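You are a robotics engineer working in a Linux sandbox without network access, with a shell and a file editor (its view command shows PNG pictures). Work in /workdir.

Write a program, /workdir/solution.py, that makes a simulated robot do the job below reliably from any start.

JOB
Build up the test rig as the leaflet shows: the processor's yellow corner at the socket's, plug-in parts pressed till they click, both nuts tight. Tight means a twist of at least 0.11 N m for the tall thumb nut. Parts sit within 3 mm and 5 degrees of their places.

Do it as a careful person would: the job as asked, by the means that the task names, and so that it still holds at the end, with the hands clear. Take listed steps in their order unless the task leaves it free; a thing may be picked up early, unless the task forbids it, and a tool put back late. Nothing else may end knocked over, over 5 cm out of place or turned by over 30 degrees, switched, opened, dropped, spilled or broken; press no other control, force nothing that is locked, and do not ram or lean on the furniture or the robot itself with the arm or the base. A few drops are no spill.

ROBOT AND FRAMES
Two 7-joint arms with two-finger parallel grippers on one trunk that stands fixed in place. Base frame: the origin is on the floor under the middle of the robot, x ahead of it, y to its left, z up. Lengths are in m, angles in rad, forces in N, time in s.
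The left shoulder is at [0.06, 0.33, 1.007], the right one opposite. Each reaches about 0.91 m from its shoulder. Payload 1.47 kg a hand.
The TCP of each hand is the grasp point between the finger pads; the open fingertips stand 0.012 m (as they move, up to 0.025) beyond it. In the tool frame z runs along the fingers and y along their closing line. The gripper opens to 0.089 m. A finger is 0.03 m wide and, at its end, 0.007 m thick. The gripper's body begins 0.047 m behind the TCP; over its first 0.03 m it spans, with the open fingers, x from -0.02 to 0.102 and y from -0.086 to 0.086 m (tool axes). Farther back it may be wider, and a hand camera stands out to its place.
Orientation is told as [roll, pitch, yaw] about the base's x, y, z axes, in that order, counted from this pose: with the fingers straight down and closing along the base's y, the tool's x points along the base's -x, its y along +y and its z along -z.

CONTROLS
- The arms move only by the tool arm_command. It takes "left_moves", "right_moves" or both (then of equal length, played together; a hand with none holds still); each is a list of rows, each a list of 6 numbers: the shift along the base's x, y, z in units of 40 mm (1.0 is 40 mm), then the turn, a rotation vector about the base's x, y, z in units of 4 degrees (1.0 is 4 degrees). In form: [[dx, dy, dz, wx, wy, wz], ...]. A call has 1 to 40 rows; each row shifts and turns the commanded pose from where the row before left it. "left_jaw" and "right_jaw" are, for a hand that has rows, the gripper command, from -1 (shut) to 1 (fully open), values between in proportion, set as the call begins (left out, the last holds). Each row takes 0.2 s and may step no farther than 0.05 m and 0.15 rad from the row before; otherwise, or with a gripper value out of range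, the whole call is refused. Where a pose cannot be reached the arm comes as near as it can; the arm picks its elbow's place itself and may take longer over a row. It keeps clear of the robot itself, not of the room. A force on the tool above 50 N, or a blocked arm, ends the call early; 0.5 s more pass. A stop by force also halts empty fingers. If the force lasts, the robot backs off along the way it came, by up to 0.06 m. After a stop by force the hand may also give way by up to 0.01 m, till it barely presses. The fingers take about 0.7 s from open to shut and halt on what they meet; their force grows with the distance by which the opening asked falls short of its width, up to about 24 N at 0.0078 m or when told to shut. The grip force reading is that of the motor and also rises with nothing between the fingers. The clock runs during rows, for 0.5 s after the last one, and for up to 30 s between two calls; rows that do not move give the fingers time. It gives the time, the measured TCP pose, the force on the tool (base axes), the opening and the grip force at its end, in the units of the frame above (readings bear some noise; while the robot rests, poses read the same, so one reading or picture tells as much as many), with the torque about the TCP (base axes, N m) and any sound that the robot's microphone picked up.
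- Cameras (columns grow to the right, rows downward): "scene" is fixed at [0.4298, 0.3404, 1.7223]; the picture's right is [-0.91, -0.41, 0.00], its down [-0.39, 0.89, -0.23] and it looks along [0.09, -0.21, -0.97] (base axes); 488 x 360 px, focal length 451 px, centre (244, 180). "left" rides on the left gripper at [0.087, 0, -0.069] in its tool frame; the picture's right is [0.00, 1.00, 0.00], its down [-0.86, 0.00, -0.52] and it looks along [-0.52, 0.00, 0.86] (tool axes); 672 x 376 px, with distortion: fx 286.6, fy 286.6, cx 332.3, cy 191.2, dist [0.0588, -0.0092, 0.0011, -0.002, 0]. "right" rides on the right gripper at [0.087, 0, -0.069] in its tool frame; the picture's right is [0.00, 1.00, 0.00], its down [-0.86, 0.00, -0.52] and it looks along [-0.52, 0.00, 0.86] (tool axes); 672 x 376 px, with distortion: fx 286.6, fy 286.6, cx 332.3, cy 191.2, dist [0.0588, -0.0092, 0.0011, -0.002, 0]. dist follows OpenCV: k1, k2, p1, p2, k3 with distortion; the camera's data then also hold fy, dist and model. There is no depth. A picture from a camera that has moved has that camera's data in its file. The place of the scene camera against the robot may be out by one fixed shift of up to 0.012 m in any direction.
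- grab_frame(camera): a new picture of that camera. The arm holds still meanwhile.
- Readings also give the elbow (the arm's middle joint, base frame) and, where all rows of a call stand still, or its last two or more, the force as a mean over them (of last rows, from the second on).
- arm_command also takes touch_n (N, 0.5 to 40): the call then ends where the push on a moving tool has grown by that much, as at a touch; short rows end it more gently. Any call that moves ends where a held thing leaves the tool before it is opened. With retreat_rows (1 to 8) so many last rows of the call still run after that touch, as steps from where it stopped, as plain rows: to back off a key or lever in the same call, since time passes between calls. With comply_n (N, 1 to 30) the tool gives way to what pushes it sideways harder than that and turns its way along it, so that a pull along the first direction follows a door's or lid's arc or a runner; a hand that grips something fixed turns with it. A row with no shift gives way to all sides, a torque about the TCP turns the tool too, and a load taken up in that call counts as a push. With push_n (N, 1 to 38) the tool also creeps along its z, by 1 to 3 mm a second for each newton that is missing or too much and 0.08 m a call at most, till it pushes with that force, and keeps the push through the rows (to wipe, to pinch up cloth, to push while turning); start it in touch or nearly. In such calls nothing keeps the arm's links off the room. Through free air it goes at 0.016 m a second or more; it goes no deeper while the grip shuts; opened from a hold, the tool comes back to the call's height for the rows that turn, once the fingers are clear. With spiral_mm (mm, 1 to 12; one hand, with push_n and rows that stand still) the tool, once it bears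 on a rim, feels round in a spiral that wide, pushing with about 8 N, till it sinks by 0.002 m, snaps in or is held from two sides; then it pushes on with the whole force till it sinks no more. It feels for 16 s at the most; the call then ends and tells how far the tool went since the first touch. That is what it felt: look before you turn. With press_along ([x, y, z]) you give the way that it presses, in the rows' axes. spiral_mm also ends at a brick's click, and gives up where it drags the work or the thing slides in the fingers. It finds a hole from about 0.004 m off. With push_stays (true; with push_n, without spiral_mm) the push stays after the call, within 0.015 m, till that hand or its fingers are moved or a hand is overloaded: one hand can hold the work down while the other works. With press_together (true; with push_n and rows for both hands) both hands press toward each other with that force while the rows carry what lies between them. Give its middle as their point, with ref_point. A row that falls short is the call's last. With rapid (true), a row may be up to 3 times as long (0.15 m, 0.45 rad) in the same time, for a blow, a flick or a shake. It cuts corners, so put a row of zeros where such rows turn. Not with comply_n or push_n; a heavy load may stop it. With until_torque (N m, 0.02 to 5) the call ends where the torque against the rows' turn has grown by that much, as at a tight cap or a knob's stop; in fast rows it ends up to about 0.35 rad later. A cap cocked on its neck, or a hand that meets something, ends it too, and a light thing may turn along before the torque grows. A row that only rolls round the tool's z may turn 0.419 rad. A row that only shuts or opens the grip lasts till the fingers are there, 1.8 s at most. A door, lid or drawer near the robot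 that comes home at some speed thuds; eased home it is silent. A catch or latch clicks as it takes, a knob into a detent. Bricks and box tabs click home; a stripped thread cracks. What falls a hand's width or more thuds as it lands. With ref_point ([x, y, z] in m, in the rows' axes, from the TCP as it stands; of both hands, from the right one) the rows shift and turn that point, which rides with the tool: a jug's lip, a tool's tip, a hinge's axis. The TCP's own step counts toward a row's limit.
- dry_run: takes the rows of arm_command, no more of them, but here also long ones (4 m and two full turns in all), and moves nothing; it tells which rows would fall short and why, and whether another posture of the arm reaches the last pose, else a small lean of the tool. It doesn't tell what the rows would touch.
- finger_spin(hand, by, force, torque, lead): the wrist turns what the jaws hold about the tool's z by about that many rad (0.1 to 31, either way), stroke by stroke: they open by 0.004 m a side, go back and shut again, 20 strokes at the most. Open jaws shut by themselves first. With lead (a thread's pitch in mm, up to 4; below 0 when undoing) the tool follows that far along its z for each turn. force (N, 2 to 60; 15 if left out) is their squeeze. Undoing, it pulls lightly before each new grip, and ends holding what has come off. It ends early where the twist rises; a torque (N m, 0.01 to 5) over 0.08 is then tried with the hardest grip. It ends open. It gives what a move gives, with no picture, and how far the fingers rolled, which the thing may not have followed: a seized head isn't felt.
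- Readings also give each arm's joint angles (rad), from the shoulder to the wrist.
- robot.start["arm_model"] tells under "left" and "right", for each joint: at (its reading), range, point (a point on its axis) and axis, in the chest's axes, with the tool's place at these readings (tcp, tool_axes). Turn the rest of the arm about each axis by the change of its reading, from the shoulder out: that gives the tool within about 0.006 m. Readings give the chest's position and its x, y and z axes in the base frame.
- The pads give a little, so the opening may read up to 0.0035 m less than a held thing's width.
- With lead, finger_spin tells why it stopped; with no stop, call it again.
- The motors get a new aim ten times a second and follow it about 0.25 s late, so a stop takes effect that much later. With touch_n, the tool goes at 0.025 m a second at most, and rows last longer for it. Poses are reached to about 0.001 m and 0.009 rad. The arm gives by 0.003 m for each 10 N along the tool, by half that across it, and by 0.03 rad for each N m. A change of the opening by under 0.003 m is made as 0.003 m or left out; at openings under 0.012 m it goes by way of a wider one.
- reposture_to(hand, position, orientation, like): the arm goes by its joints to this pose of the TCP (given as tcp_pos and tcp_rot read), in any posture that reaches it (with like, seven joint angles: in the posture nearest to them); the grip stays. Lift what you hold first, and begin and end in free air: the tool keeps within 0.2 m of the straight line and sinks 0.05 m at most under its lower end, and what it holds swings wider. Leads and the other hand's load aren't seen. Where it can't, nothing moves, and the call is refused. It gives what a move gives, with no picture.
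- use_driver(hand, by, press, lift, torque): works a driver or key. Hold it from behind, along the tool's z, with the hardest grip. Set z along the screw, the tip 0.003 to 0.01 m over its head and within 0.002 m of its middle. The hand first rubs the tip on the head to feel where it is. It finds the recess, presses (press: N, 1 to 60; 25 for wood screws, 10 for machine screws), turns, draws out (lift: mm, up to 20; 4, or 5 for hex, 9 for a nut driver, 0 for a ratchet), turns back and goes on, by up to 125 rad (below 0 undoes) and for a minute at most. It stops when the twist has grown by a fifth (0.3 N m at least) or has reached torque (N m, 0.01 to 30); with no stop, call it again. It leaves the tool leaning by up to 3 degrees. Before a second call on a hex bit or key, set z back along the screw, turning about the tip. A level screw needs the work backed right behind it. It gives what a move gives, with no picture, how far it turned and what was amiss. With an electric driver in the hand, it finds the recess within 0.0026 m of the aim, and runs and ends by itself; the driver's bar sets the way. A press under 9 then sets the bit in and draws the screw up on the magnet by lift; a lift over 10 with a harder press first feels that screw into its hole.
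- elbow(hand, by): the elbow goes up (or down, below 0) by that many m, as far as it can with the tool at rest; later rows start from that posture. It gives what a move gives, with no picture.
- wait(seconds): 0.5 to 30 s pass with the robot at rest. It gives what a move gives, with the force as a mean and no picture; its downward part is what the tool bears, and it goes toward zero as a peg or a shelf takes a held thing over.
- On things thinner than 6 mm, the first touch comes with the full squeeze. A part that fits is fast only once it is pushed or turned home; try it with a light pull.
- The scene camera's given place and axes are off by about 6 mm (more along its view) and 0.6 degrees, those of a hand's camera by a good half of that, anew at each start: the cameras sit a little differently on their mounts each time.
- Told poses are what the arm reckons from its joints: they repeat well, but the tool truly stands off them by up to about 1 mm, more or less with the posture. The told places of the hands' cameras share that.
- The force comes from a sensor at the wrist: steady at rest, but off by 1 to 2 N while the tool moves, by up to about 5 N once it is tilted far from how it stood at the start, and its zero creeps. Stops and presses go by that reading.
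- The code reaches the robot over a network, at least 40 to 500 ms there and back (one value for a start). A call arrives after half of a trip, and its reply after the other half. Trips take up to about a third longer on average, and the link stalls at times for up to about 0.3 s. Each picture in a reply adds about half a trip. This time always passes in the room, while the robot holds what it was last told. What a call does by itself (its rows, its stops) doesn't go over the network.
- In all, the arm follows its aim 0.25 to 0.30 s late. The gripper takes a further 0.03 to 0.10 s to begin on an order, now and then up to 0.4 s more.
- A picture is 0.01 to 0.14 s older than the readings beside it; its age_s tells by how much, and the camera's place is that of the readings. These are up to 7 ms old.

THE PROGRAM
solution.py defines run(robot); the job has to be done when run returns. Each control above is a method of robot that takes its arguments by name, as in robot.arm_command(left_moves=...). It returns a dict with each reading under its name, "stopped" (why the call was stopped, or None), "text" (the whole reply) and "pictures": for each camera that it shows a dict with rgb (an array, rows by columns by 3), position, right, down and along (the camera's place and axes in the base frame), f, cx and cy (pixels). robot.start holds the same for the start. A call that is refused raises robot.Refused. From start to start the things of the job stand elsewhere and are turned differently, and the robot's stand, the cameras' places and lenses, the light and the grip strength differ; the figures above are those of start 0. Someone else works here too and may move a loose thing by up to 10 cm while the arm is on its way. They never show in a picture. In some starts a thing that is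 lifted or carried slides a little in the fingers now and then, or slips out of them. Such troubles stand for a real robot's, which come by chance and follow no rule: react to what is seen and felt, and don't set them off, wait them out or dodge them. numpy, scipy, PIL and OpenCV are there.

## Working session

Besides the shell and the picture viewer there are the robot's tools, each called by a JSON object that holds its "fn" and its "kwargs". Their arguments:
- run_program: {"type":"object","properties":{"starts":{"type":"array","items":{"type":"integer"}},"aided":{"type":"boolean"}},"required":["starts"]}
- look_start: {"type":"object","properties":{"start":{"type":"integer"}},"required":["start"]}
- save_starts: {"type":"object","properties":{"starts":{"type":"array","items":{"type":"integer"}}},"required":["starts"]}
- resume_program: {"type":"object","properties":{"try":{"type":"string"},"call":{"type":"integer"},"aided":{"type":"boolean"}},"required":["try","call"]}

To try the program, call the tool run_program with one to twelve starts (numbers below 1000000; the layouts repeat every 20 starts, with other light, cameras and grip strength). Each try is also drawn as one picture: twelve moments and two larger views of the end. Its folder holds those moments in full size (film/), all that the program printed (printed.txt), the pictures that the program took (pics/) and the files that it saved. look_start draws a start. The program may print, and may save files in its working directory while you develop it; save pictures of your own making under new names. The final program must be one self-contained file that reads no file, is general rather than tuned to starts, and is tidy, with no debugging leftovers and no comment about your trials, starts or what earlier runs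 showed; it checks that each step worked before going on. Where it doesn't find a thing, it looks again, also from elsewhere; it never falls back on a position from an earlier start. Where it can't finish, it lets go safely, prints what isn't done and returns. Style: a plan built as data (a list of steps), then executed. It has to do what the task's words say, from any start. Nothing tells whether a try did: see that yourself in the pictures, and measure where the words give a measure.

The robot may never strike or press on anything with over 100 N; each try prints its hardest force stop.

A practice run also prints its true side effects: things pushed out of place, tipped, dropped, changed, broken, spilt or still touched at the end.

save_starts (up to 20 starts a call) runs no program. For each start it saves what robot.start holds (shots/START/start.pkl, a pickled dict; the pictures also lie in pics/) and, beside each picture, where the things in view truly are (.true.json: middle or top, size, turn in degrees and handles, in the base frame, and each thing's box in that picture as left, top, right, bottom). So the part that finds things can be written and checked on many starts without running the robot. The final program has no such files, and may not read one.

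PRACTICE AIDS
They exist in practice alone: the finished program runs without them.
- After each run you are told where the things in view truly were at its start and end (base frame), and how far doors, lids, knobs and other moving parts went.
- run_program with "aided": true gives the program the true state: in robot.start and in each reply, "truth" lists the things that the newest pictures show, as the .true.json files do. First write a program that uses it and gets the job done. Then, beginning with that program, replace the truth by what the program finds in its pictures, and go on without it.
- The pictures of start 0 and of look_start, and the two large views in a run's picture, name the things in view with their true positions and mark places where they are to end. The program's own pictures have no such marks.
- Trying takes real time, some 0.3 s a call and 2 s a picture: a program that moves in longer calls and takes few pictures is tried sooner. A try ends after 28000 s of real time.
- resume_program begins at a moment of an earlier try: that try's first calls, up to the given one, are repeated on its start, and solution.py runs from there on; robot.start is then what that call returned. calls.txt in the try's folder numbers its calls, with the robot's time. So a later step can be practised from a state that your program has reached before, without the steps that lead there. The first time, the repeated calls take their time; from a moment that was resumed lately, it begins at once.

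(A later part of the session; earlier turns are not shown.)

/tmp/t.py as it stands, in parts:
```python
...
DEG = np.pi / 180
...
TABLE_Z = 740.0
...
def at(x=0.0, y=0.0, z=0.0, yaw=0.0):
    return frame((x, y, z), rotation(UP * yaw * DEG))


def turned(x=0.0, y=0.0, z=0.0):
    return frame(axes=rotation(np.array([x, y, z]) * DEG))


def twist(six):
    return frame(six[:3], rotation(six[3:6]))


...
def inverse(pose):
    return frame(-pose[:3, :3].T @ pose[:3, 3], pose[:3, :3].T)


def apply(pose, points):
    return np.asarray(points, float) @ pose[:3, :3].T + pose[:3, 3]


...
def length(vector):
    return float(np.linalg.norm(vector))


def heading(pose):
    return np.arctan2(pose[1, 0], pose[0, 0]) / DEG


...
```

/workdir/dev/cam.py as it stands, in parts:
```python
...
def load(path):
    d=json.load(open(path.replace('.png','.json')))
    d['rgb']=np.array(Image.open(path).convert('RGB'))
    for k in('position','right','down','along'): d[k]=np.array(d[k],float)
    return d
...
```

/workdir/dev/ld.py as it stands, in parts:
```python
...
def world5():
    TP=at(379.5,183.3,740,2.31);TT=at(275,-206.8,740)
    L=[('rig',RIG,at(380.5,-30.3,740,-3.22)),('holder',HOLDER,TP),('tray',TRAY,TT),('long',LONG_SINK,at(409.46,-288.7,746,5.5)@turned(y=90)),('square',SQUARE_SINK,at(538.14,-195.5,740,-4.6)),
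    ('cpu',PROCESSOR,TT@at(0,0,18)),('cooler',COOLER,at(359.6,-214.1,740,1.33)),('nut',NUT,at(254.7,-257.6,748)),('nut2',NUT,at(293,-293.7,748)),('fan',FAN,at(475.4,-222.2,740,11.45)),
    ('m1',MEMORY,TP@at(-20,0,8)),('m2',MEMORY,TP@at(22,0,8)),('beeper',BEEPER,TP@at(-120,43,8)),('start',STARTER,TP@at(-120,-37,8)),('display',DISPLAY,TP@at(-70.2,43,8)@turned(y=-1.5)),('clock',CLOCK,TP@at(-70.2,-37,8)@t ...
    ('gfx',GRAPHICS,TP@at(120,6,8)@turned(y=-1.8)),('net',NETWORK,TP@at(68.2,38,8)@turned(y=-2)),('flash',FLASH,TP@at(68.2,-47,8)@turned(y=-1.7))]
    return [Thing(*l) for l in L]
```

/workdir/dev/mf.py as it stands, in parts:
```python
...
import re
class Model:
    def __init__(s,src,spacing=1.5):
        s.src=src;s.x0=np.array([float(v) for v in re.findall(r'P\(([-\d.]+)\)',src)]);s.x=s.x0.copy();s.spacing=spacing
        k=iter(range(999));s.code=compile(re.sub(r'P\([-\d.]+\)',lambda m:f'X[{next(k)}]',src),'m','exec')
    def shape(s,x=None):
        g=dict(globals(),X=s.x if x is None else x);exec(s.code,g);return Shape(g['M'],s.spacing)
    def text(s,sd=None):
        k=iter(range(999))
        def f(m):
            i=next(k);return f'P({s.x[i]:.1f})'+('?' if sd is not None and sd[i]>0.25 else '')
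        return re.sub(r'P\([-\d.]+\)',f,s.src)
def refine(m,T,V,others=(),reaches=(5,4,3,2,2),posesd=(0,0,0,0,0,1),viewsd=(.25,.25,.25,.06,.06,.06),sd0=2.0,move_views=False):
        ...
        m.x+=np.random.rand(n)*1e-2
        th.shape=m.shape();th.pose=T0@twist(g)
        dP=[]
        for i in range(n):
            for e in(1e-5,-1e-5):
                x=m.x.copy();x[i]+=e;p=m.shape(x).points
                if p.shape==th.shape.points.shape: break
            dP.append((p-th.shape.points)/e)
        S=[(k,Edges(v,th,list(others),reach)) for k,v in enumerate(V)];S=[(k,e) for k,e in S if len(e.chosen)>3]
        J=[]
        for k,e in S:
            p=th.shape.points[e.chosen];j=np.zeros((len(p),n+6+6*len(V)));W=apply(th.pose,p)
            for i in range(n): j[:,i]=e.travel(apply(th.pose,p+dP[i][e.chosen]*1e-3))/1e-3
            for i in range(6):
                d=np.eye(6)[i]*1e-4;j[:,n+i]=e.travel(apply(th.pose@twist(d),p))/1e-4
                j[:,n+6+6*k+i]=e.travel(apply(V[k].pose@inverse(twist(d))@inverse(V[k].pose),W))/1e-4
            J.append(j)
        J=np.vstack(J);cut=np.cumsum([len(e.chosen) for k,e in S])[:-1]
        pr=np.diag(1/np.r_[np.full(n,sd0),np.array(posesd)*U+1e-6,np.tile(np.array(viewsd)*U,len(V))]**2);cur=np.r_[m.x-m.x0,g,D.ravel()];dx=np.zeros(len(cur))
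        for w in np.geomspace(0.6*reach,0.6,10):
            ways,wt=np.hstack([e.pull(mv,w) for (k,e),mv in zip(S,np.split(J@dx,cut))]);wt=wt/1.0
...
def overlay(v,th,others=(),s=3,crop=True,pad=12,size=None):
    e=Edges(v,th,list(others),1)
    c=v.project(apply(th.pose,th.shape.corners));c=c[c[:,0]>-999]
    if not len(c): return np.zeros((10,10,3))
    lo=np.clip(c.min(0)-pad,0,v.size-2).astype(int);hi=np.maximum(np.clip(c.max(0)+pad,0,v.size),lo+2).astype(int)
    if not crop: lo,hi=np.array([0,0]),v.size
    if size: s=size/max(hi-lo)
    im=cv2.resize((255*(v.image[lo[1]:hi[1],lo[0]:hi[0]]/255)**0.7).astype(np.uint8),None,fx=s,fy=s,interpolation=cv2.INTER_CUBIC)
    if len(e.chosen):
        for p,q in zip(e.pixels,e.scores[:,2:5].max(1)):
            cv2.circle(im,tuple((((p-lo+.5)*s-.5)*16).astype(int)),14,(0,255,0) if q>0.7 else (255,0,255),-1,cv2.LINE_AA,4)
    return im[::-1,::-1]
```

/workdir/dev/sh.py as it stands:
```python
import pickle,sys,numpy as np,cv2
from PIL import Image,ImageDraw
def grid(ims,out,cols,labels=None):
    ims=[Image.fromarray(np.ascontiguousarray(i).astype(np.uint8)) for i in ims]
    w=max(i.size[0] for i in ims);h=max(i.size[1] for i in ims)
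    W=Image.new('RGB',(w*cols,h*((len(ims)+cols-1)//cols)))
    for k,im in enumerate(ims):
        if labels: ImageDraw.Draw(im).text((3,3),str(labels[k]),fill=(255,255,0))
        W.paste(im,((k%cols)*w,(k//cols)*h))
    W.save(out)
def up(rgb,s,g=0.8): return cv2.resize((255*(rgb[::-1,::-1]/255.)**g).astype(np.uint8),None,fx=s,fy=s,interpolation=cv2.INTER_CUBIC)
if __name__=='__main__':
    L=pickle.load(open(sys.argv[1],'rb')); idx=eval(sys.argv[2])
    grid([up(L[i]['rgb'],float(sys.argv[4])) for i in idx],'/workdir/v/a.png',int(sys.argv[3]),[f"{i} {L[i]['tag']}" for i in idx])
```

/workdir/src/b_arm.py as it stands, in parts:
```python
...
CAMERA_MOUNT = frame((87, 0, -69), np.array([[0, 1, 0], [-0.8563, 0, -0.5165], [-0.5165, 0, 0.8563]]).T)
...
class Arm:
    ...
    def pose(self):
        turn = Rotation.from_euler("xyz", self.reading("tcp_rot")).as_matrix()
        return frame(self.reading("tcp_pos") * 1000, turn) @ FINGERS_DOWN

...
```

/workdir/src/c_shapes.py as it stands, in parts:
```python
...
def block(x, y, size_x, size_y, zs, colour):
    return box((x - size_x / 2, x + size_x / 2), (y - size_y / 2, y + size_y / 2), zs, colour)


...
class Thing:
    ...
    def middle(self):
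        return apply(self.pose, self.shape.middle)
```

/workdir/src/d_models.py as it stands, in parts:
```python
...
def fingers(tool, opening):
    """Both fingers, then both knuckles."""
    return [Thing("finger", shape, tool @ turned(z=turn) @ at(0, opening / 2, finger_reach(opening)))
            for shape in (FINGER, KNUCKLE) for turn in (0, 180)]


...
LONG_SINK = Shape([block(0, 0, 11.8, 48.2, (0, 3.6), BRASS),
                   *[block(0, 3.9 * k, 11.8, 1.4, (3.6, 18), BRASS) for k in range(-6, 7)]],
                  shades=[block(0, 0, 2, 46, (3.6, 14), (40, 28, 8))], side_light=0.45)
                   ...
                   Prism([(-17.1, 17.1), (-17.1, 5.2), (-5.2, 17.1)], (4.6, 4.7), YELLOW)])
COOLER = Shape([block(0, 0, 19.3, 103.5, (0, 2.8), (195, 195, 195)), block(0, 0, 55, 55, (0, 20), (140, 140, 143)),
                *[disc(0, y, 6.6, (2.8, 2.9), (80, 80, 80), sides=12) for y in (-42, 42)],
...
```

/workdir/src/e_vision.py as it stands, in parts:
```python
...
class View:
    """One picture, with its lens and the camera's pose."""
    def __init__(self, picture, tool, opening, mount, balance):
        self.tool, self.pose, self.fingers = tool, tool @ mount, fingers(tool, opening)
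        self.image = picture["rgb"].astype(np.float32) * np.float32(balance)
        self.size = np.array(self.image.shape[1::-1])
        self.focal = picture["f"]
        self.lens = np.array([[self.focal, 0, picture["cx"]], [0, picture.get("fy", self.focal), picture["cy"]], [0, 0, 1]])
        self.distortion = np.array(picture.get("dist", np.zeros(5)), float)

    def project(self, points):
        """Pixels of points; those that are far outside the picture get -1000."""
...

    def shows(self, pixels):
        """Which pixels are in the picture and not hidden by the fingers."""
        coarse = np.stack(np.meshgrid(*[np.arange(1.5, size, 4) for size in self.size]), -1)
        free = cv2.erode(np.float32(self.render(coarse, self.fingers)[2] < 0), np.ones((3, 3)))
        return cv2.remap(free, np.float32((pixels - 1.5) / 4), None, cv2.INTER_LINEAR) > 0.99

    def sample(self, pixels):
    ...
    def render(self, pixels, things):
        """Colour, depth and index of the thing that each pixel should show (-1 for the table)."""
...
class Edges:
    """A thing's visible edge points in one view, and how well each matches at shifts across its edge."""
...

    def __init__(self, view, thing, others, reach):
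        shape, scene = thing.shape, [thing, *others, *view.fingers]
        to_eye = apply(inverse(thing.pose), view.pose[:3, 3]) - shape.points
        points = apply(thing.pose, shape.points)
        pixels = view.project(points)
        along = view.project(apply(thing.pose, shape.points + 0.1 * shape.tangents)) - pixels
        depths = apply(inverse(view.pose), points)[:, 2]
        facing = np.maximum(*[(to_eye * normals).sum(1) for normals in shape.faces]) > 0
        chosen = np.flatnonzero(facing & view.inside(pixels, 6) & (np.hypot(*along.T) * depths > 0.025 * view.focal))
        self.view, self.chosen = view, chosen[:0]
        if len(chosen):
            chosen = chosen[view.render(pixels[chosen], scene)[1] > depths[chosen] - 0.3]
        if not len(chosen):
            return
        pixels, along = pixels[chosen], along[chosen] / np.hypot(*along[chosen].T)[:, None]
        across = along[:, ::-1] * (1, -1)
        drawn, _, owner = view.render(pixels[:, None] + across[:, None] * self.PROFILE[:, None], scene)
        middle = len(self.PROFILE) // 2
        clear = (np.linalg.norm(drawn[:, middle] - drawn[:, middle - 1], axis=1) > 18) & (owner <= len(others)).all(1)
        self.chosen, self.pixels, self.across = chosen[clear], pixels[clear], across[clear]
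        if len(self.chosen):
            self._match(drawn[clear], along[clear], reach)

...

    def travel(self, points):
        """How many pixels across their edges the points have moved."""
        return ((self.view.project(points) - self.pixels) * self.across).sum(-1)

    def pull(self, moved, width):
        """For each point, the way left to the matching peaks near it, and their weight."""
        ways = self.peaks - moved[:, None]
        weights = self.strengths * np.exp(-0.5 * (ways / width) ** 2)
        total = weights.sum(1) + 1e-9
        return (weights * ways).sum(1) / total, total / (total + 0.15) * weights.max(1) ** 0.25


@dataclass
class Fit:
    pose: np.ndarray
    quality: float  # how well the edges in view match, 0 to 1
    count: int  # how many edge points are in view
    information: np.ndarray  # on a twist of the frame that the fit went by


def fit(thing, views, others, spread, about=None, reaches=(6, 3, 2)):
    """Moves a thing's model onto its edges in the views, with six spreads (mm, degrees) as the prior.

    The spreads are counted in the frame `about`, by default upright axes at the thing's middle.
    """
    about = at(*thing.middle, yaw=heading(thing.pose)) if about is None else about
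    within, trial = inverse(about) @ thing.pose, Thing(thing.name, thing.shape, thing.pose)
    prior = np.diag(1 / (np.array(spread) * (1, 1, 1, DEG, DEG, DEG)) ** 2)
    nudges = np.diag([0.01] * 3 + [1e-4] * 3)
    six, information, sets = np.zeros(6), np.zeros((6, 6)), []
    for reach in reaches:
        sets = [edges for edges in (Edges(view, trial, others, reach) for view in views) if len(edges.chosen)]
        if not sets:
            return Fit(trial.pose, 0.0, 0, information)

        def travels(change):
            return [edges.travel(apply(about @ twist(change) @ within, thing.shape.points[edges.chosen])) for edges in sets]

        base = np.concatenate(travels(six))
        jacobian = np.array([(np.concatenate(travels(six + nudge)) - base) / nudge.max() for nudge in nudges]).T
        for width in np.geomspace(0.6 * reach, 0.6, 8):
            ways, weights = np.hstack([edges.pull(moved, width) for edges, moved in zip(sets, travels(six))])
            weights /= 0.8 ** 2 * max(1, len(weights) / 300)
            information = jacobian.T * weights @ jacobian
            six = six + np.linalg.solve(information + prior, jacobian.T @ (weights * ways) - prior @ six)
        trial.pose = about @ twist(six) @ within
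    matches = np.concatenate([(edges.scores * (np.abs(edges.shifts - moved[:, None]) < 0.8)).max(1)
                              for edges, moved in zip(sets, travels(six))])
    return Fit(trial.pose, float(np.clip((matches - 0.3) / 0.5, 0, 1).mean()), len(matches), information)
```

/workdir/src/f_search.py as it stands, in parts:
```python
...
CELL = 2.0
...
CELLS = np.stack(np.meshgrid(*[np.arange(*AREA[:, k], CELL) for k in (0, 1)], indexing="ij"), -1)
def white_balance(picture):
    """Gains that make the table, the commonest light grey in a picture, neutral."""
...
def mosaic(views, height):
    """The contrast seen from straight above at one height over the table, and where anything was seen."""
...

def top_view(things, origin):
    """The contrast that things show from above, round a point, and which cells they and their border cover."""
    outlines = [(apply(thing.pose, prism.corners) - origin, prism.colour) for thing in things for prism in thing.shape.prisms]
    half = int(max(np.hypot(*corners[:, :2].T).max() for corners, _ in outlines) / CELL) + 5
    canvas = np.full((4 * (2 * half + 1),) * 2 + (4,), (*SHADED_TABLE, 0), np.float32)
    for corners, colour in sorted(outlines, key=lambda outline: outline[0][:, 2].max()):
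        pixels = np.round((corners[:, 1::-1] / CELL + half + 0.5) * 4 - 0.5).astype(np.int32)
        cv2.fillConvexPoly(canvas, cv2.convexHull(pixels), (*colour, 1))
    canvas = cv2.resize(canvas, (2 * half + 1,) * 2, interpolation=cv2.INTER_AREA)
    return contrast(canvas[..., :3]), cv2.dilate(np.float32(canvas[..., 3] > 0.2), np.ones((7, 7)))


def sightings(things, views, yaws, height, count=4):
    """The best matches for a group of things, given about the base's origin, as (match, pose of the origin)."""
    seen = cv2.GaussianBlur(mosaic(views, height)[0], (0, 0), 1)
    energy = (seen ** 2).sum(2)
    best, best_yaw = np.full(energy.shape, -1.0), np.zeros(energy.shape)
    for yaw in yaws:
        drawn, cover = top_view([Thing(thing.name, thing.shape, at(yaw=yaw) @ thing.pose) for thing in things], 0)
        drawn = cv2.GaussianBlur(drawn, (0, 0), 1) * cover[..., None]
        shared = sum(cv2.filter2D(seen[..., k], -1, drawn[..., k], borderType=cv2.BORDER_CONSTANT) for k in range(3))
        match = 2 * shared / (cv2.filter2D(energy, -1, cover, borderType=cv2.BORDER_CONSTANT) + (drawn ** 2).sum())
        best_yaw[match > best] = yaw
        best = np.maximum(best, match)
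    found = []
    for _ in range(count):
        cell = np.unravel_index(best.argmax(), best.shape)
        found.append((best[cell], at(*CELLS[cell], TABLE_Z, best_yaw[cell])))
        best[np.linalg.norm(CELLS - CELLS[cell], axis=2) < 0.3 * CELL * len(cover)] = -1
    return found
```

View /workdir/v/a.png

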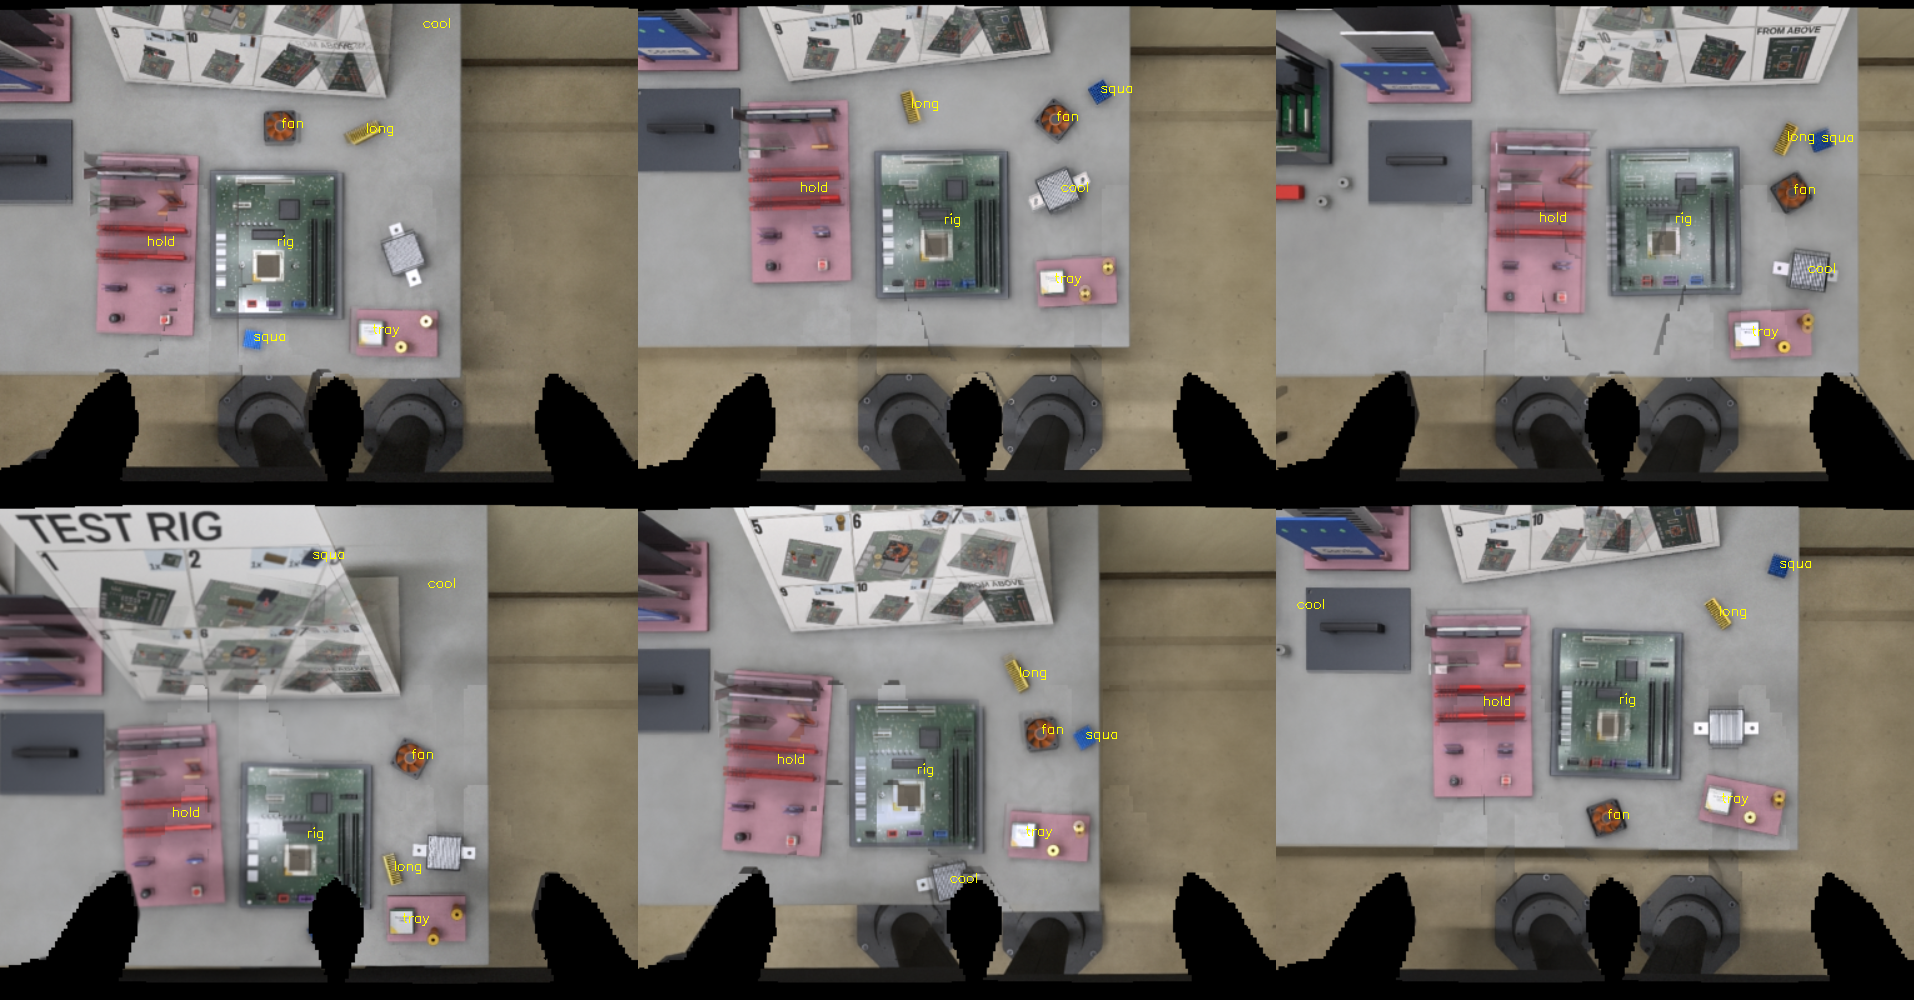

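```bash
cd /workdir && python3 - <<'E'
s=open('src/e_vision.py').read()
a=s.index("    def __init__(self, view, thing, others, reach):");b=s.index("        to_eye =")
s=s[:a]+"    def __init__(self, view, thing, others, reach):\n        shape, scene = thing.shape, [thing, *others, *view.fingers]\n"+s[b:]
s=s.replace("        self.view, self.chosen = view, chosen[:0]\n","        self.view, self.points = view, points[:0]\n")
s=s.replace("""        self.chosen, self.pixels, self.across = chosen[clear], pixels[clear], across[clear]
        if len(self.chosen):""","""        self.chosen, self.points, self.pixels, self.across = chosen[clear], points[chosen[clear]], pixels[clear], across[clear]
        if len(self.points):""")
s=s.replace('''    def travel(self, points):
        """How many pixels across their edges the points have moved."""
        return ((self.view.project(points) - self.pixels) * self.across).sum(-1)
''','''    def travel(self, motion):
        """How many pixels across their edges a motion takes the points."""
        return ((self.view.project(apply(motion, self.points)) - self.pixels) * self.across).sum(-1)
''')
s=s[:s.index("@dataclass\nclass Fit")]+'''@dataclass
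class Fit:
    motion: np.ndarray  # takes the things to where they are seen
    change: np.ndarray  # the same as a twist of the frame that the fit went by
    information: np.ndarray  # on that twist
    quality: float  # how well the edges in view match, 0 to 1
    count: int  # how many edge points are in view

    def move(self, things):
        for thing in things:
            thing.pose = self.motion @ thing.pose


def moved(things, motion):
    return [Thing(thing.name, thing.shape, motion @ thing.pose) for thing in things]


def fit(things, views, others, spread, about=None, reaches=(6, 3, 2)):
    """Moves a rigid group onto its edges in the views, with six spreads (mm, degrees) as the prior.

    The spreads are counted in the frame `about`, by default the base's axes at the first thing's middle.
    """
    about = at(*things[0].middle) if about is None else about
    prior = np.diag(1 / (np.array(spread) * (1, 1, 1, DEG, DEG, DEG)) ** 2)
    nudges = np.diag([0.01] * 3 + [1e-4] * 3)
    six, information = np.zeros(6), np.zeros((6, 6))
    for reach in reaches:
        drawn_at = about @ twist(six)
        group = moved(things, drawn_at @ inverse(about))
        sets = [Edges(view, thing, [other for other in (*group, *others) if other is not thing], reach)
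                for view in views for thing in group]
        sets = [edges for edges in sets if len(edges.points)]
        if not sets:
            return Fit(np.eye(4), np.zeros(6), np.zeros((6, 6)), 0.0, 0)

        def travels(change):
            return [edges.travel(about @ twist(change) @ inverse(drawn_at)) for edges in sets]

        jacobian = np.array([np.concatenate(travels(six + nudge)) / nudge.max() for nudge in nudges]).T
        for width in np.geomspace(0.6 * reach, 0.6, 8):
            ways, weights = np.hstack([edges.pull(gone, width) for edges, gone in zip(sets, travels(six))])
            weights /= 0.8 ** 2 * max(1, len(weights) / 300)
            information = jacobian.T * weights @ jacobian
            six = six + np.linalg.solve(information + prior, jacobian.T @ (weights * ways) - prior @ six)
    matches = np.concatenate([(edges.scores * (np.abs(edges.shifts - gone[:, None]) < 0.8)).max(1)
                              for edges, gone in zip(sets, travels(six))])
    quality = float(np.clip((matches - 0.3) / 0.5, 0, 1).mean())
    return Fit(about @ twist(six) @ inverse(about), six, information, quality, len(matches))


'''
open('src/e_vision.py','w').write(s)
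s=open('src/f_search.py').read()
s=s.replace("def top_view(things, origin):","def top_view(things):").replace(" - origin, prism.colour",", prism.colour").replace("from above, round a point,","from above, round the base's origin,")
a=s.index("def sightings")
s=s[:a]+'''def sharpened(contrasts):
    """Contrasts with their grain smoothed and the broad shadows and glare taken out."""
    contrasts = cv2.GaussianBlur(contrasts, (0, 0), 0.8)
    contrasts[..., 0] = 1.5 * (contrasts[..., 0] - 0.75 * cv2.GaussianBlur(contrasts[..., 0], (0, 0), 6))
    return contrasts


def sightings(things, views, yaw_range, count, allowed=True):
    """The best matches for a group of things that is given about the base's origin, as (match, pose of that origin)."""
    corners = np.vstack([apply(thing.pose, thing.shape.corners) for thing in things[:1]])
    seen = sharpened(mosaic(views, 0.6 * corners[:, 2].max())[0])
    energy = (seen ** 2).sum(2)
    best, best_yaw = np.full(energy.shape, -1.0), np.zeros(energy.shape)
    step = np.clip(6 / np.hypot(*corners[:, :2].T).max() / DEG, 6, 20)
    for yaw in np.linspace(0, yaw_range, int(np.ceil(yaw_range / step)), endpoint=False):
        drawn, cover = top_view(moved(things, at(yaw=yaw)))
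        drawn = sharpened(drawn) * cover[..., None]
        shared = sum(cv2.filter2D(seen[..., k], -1, drawn[..., k], borderType=cv2.BORDER_CONSTANT) for k in range(3))
        match = 2 * shared / (cv2.filter2D(energy, -1, cover, borderType=cv2.BORDER_CONSTANT) + (drawn ** 2).sum())
        best_yaw[match > best] = yaw
        best = np.maximum(best, match)
    best, found = np.where(allowed, best, -1), []
    for _ in range(count):
        cell = np.unravel_index(best.argmax(), best.shape)
        found.append((best[cell], at(*CELLS[cell], TABLE_Z, best_yaw[cell])))
        best[np.linalg.norm(CELLS - CELLS[cell], axis=2) < 0.3 * CELL * len(cover)] = -1
    return found


def best_views(views, place, count=2):
    """The views that show a place nearest and most nearly from above."""
    def worth(view):
        ray = view.pose[:3, 3] - place
        return ray[2] / length(ray) ** 2 * view.shows(view.project(place[None, None])).item()

    return [view for view in sorted(views, key=worth, reverse=True)[:count] if worth(view) > 0]


def search(things, views, others, yaw_range=360, allowed=True):
    """Where on the table a group given about the base's origin is seen, and how surely (0 to 1)."""
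    results = [(0.0, None)]
    for match, origin in sightings(things, views, yaw_range, 4, allowed):
        if match > max(0.25, max(result[0] for result in results)):
            group = moved(things, origin)
            seen = fit(group, best_views(views, group[0].middle), others, (6, 6, 0.01, 0.01, 0.01, 6), reaches=(7, 4, 2))
            results.append((match * seen.quality, seen.motion @ origin))
    return max(results, key=lambda result: result[0])


'''
s=s.replace("    corners = np.vstack([apply(thing.pose, thing.shape.corners) for thing in things[:1]])\n","    corners = apply(things[0].pose, things[0].shape.corners)\n")
open('src/f_search.py','w').write(s)
s=open('src/e_vision.py').read()
s=s.replace('''    def shows(self, pixels):
        """Which pixels are in the picture and not hidden by the fingers."""
        coarse = np.stack(np.meshgrid(*[np.arange(1.5, size, 4) for size in self.size]), -1)
        free = cv2.erode(np.float32(self.render(coarse, self.fingers)[2] < 0), np.ones((3, 3)))
        return cv2.remap(free,''','''    def shows(self, pixels):
        """Which pixels are in the picture and not hidden by the fingers."""
        if self.unhidden is None:
            coarse = np.stack(np.meshgrid(*[np.arange(1.5, size, 4) for size in self.size]), -1)
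            self.unhidden = cv2.erode(np.float32(self.render(coarse, self.fingers)[2] < 0), np.ones((5, 5)))
        return cv2.remap(self.unhidden,''').replace("        self.size = np.array(","        self.unhidden = None\n        self.size = np.array(")
open('src/e_vision.py','w').write(s)
s=open('src/d_models.py').read()
s=s.replace("(195, 195, 195)), block(0, 0, 55, 55, (0, 20), (140, 140, 143))","(215, 215, 215)), block(0, 0, 55, 55, (0, 20), (155, 155, 158))")
open('src/d_models.py','w').write(s)
s=open('dev/mf.py').read()
s=s.replace("e.travel(apply(th.pose,p+dP[i][e.chosen]*1e-3))","trav(e,apply(th.pose,p+dP[i][e.chosen]*1e-3))").replace("e.travel(apply(","trav(e,apply(").replace("len(e.chosen)>3","len(e.points)>3").replace("if len(e.chosen):","if len(e.points):")
s=s.replace("class Model:","def trav(e,P): return ((e.view.project(P)-e.pixels)*e.across).sum(-1)\nclass Model:")
open('dev/mf.py','w').write(s)
E
cd dev && cat > t_det.py <<'E'
from ld import *
import time
W={t.name:t for t in world5()}
def grp(base,names): return [Thing(n,W[n].shape,inverse(W[base].pose)@W[n].pose) for n in [base]+names]
G={'rig':(grp('rig',[]),360),'holder':(grp('holder','m1 m2 beeper start display clock gfx net flash'.split()),360),'tray':(grp('tray',['cpu','nut','nut2']),360),
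'cooler':(grp('cooler',[]),180),'fan':(grp('fan',[]),90),'square':(grp('square',[]),90),'long':([Thing('l',LONG_SINK,at(-9,0,6)@turned(y=90))],360)}
for s in (0,4,6,9,13,17):
    L=pickle.load(open(f'../runs/006_start{s}/log.pkl','rb'))
    V=[View(p,p['tool'],p['opening'],CAMERA_MOUNT,white_balance(p)) for p in L];print(s)
    for n,(g,y) in G.items():
        t0=time.time();q,p=search(g,V,[],y);t=time.time()-t0
        print('  ',n,round(q,2),p is not None and (p[:2,3].round(),round(heading(p),1)),round(t,1),[round(float(a),2) for a,p in sightings(g,V,y,3)] if n in('rig','cooler') else '',end='')
    print()
E
python3 t_det.py
```

```text
0
   rig 0.51 (array([566., 121.]), np.float64(-0.1)) 4.0 [0.68, 0.33, 0.26]   holder 0.58 (array([568., 326.]), np.float64(-2.0)) 5.1    tray 0.48 (array([429., -31.]), np.float64(-1.1)) 3.1    cooler 0.58 (array([553., -88.]), np.float64(110.0)) 1.4 [0.66, 0.34, 0.34]   fan 0.91 (array([756., 110.]), np.float64(0.8)) 0.6    square 0.55 (array([411., 154.]), np.float64(80.6)) 0.5    long 0.6 (array([749., -19.]), np.float64(27.4)) 1.4 
4
   rig 0.65 (array([602.,  73.]), np.float64(0.9)) 3.5 [0.75, 0.35, 0.3]   holder 0.77 (array([653., 301.]), np.float64(1.4)) 4.5    tray 0.71 (array([ 506., -105.]), np.float64(2.6)) 2.4    cooler 0.7 (array([ 653., -114.]), np.float64(24.0)) 1.5 [0.74, 0.35, 0.35]   fan 0.93 (array([ 767., -109.]), np.float64(50.3)) 0.7    square 0.44 (array([ 816., -179.]), np.float64(30.6)) 1.0    long 0.81 (array([788., 123.]), np.float64(105.7)) 1.1 
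6
   rig 0.35 (array([608., -78.]), np.float64(0.9)) 3.2 [0.56, 0.34, 0.33]   holder 0.81 (array([603., 140.]), np.float64(-1.3)) 3.4    tray 0.74 (array([ 424., -195.]), np.float64(2.2)) 2.9    cooler 0.46 (array([ 527., -291.]), np.float64(172.6)) 1.6 [0.58, 0.4, 0.36]   fan 0.85 (array([ 650., -267.]), np.float64(29.7)) 0.6    square 0.49 (array([ 734., -315.]), np.float64(19.7)) 1.0    long 0.82 (array([ 740., -258.]), np.float64(63.0)) 1.2 
9
   rig 0.55 (array([420.,  71.]), np.float64(-1.0)) 3.3 [0.64, 0.27, 0.26]   holder 0.79 (array([452., 285.]), np.float64(2.7)) 2.9    tray 0.74 (array([288., -84.]), np.float64(-0.2)) 2.6    cooler 0.6 (array([ 396., -152.]), np.float64(-3.0)) 1.4 [0.69, 0.34, 0.32]   fan 0.91 (array([545., -98.]), np.float64(60.7)) 0.6    square 0.07 (array([871.,  56.]), np.float64(76.5)) 1.3    long 0.53 (array([368., -69.]), np.float64(-72.8)) 1.5 
13
   rig 0.6 (array([522., 116.]), np.float64(0.2)) 3.2 [0.69, 0.31, 0.28]   holder 0.83 (array([537., 337.]), np.float64(-4.1)) 3.5    tray 0.25 (array([423., -57.]), np.float64(-3.8)) 3.0    cooler 0.31 (array([351.,  60.]), np.float64(12.4)) 2.1 [0.54, 0.39, 0.34]   fan 0.93 (array([585., -86.]), np.float64(7.3)) 0.7    square 0.52 (array([ 579., -157.]), np.float64(29.1)) 1.1    long 0.6 (array([677., -47.]), np.float64(118.7)) 1.7 
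17
   rig 0.44 (array([634.,  12.]), np.float64(-1.4)) 3.5 [0.68, 0.27, 0.26]   holder 0.8 (array([629., 229.]), np.float64(0.7)) 3.8    tray 0.66 (array([ 481., -152.]), np.float64(-11.7)) 2.8    cooler 0.52 (array([ 594., -161.]), np.float64(0.5)) 1.5 [0.62, 0.44, 0.41]   fan 0.7 (array([451.,  28.]), np.float64(19.9)) 0.7    square 0.48 (array([ 855., -247.]), np.float64(72.3)) 0.9    long 0.69 (array([ 779., -149.]), np.float64(-53.8)) 1.2 
```

```bash
cd /workdir && ls . src dev runs && wc -l src/*.py && cat src/a_geom.py src/b_arm.py
```

```text
.:
dev
pics
runs
shots
solution.py
src
start0
tab.py
v

dev:
ba0.py
ba1.py
ba2.py
cam.py
col.py
e1.py
e2.py
e3.py
e4.py
e5.py
lay.py
ld.py
m_fin.py
m_loose.py
m_pad.py
m_rig.py
mf.py
mount_left.pkl
mount_right.pkl
rigpose.pkl
sh.py
sheet.py
t1.py
t_det.py
xlib.py

runs:
002_start0
003_start11
004_start11
005_start11
006_start0
006_start13
006_start17
006_start4
006_start6
006_start9

src:
a_geom.py
b_arm.py
c_shapes.py
d_models.py
e_vision.py
f_search.py
   93 src/a_geom.py
  139 src/b_arm.py
   75 src/c_shapes.py
  111 src/d_models.py
  191 src/e_vision.py
  101 src/f_search.py
  710 total
"""Builds up the test rig of the leaflet with two arms and their hand cameras.

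Lengths are in mm and poses are 4 x 4 matrices; metres appear only in calls to the robot.
"""
from dataclasses import dataclass, field

import cv2
import numpy as np
from scipy.optimize import least_squares
from scipy.spatial.transform import Rotation

# ---------------------------------------------------------------- geometry

DEG = np.pi / 180
UP = np.array([0.0, 0.0, 1.0])
TABLE_Z = 740.0


class Trouble(Exception):
    """A step did not go as it should."""


def rotation(vector):
    return cv2.Rodrigues(np.asarray(vector, float))[0]


def rotation_vector(matrix):
    return Rotation.from_matrix(matrix[:3, :3]).as_rotvec()


def frame(place=(0, 0, 0), axes=np.eye(3)):
    pose = np.eye(4)
    pose[:3, :3], pose[:3, 3] = axes, place
    return pose


def at(x=0.0, y=0.0, z=0.0, yaw=0.0):
    return frame((x, y, z), rotation(UP * yaw * DEG))


def turned(x=0.0, y=0.0, z=0.0):
    return frame(axes=rotation(np.array([x, y, z]) * DEG))


def twist(six):
    return frame(six[:3], rotation(six[3:6]))


def untwist(pose):
    return np.r_[pose[:3, 3], rotation_vector(pose)]


def inverse(pose):
    return frame(-pose[:3, :3].T @ pose[:3, 3], pose[:3, :3].T)


def apply(pose, points):
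    return np.asarray(points, float) @ pose[:3, :3].T + pose[:3, 3]


def shifted(pose, by):
    return frame(pose[:3, 3] + by, pose[:3, :3])


def raised(pose, height):
    return shifted(pose, UP * height)


def gap(pose, goal):
    """Shift and turn, in base axes, that lead from one pose to another."""
    return goal[:3, 3] - pose[:3, 3], rotation_vector(goal[:3, :3] @ pose[:3, :3].T)


def length(vector):
    return float(np.linalg.norm(vector))


def heading(pose):
    return np.arctan2(pose[1, 0], pose[0, 0]) / DEG


def wrap(angle, period=2 * np.pi):
    return (angle + period / 2) % period - period / 2


FINGERS_DOWN = frame(axes=np.diag([-1.0, 1.0, -1.0]))


def tool_pose(place, yaw=0.0, lean=0.0):
    """Fingers down; a lean about the closing line lifts the camera's side."""
    return at(*place, yaw=yaw) @ FINGERS_DOWN @ turned(y=lean)


# ---------------------------------------------------------------- arms

CAMERA_MOUNT = frame((87, 0, -69), np.array([[0, 1, 0], [-0.8563, 0, -0.5165], [-0.5165, 0, 0.8563]]).T)
FULL_OPENING = 88.9


class Kinematics:
    """Elbow-up postures of one arm, from the joint model that the robot gives."""

    def __init__(self, model, chest):
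        self.zero = np.array(model["at"])
        self.limits = np.array(model["range"])
        self.points = apply(chest, np.array(model["point"]) * 1000)
        self.axes = np.array(model["axis"]) @ chest[:3, :3].T
        self.axes /= np.linalg.norm(self.axes, axis=1, keepdims=True)
        self.tool = chest @ frame(np.array(model["tcp"]) * 1000,
                                  Rotation.from_matrix(np.array(model["tool_axes"]).T).as_matrix())
        self.shoulder = self.points[0]
        self.mirror = np.sign(self.axes[0, 2])

    def forward(self, angles):
        """The tool's pose and the joints' points and axes."""
        chain, points, axes = np.eye(4), [], []
        for point, axis, change in zip(self.points, self.axes, angles - self.zero):
            points.append(apply(chain, point))
            axes.append(chain[:3, :3] @ axis)
            turn = rotation(axis * change)
            chain = chain @ frame(point - turn @ point, turn)
        return chain @ self.tool, np.array(points), np.array(axes)

    def posture(self, goal):
        """Joint angles for a tool pose, or None if it is out of comfortable reach."""
        wrist = apply(goal, (0, 0, -247)) - self.shoulder
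        if length(wrist) > 730:
            return None
        bearing = np.arctan2(wrist[1], wrist[0])
        roll = bearing - np.arctan2(-goal[0, 1], goal[1, 1]) - np.pi
        angles = np.array([self.mirror * bearing, 0.2, 0, 1.7, 0, 1.3, wrap(self.mirror * roll)])
        free = [0, 1, 3, 4, 5, 6]
        for _ in range(30):
            pose, points, axes = self.forward(angles)
            shift, turn = gap(pose, goal)
            error = np.r_[shift / 300, turn]
            if length(error) < 1e-3:
                angles[6] = wrap(angles[6])
                return angles if self.margin(angles) > 0 else None
            jacobian = np.c_[np.cross(axes, pose[:3, 3] - points) / 300, axes][free].T
            step = jacobian.T @ np.linalg.solve(jacobian @ jacobian.T + 1e-3 * np.eye(6), error)
            angles[free] += step / max(1, np.abs(step).max() / 0.5)
        return None

    def margin(self, angles):
        """How far, in rad, a posture is from a joint's end and from a straight elbow."""
        room = np.minimum(angles - self.limits[:, 0], self.limits[:, 1] - angles)
        return min(np.delete(room, 3).min() - 0.15, room[3] - 0.06, angles[3] - 0.72)


class Arm:
    def __init__(self, link, side):
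        start = link.robot.start
        chest = frame(np.array(start["chest position"]) * 1000, np.array(start["chest axes"]).T)
        self.link, self.side = link, side
        self.kinematics = Kinematics(start["arm_model"][side], chest)
        self.mount = CAMERA_MOUNT
        self.aim = self.pose

    def reading(self, name):
        return np.array(self.link.reply[f"{self.side}_{name}"], float)

    @property
    def pose(self):
        turn = Rotation.from_euler("xyz", self.reading("tcp_rot")).as_matrix()
        return frame(self.reading("tcp_pos") * 1000, turn) @ FINGERS_DOWN

    @property
    def opening(self):
        return float(self.reading("width")) * 1000

    @property
    def force(self):
        steady = f"{self.side}_mean force" in self.link.reply
        return self.reading("mean force" if steady else "force")

    def rows_to(self, goal, step, swing=0.12):
        shift, turn = gap(self.aim, goal)
        count = int(np.ceil(max(length(shift) / step, length(turn) / swing, 1)))
        return [list(np.r_[shift / 40, turn / (4 * DEG)] / count)] * count

    def command(self, rows, goal, opening=None, **options):
        """Plays rows that end at the goal; returns why they were stopped, or None."""
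        if opening is not None:
            options[f"{self.side}_jaw"] = float(np.clip(2 * opening / FULL_OPENING - 1, -1, 1))
        for first in range(0, len(rows), 40):
            stopped = self.link.call("arm_command", **{f"{self.side}_moves": rows[first:first + 40]},
                                     **options)["stopped"]
            if stopped:
                self.aim = self.pose
                return stopped
        self.aim = goal
        return None

    def move(self, goal, step=25.0, opening=None):
        """A straight move through free air."""
        stopped = self.command(self.rows_to(goal, step), goal, opening)
        shift, turn = gap(self.pose, goal)
        if stopped or length(shift) > 6 or length(turn) > 2.5 * DEG:
            self.aim = self.pose
            raise Trouble(stopped or f"the {self.side} arm fell short")

    def swing_to(self, goal):
        """A move by the joints into the elbow-up posture."""
        angles = self.kinematics.posture(goal)
        if angles is None:
            raise Trouble(f"a pose is out of the {self.side} arm's reach")
        told = Rotation.from_matrix((goal @ FINGERS_DOWN)[:3, :3]).as_euler("xyz")
        stopped = self.link.call("reposture_to", hand=self.side, position=list(goal[:3, 3] / 1000),
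                                 orientation=list(told), like=list(angles))["stopped"]
        self.aim = self.pose
        if stopped or length(gap(self.pose, goal)[0]) > 10:
            raise Trouble(stopped or f"the {self.side} arm fell short")

    def grip(self, opening):
        return self.command([[0.0] * 6], self.aim, opening)


class Link:
    """The robot and its newest readings."""

    def __init__(self, robot):
        self.robot, self.reply = robot, robot.start

    def call(self, control, **arguments):
        try:
            self.reply = getattr(self.robot, control)(**arguments)
        except self.robot.Refused as refusal:
            raise Trouble(f"{control} was refused: {refusal}") from None
        return self.reply
```

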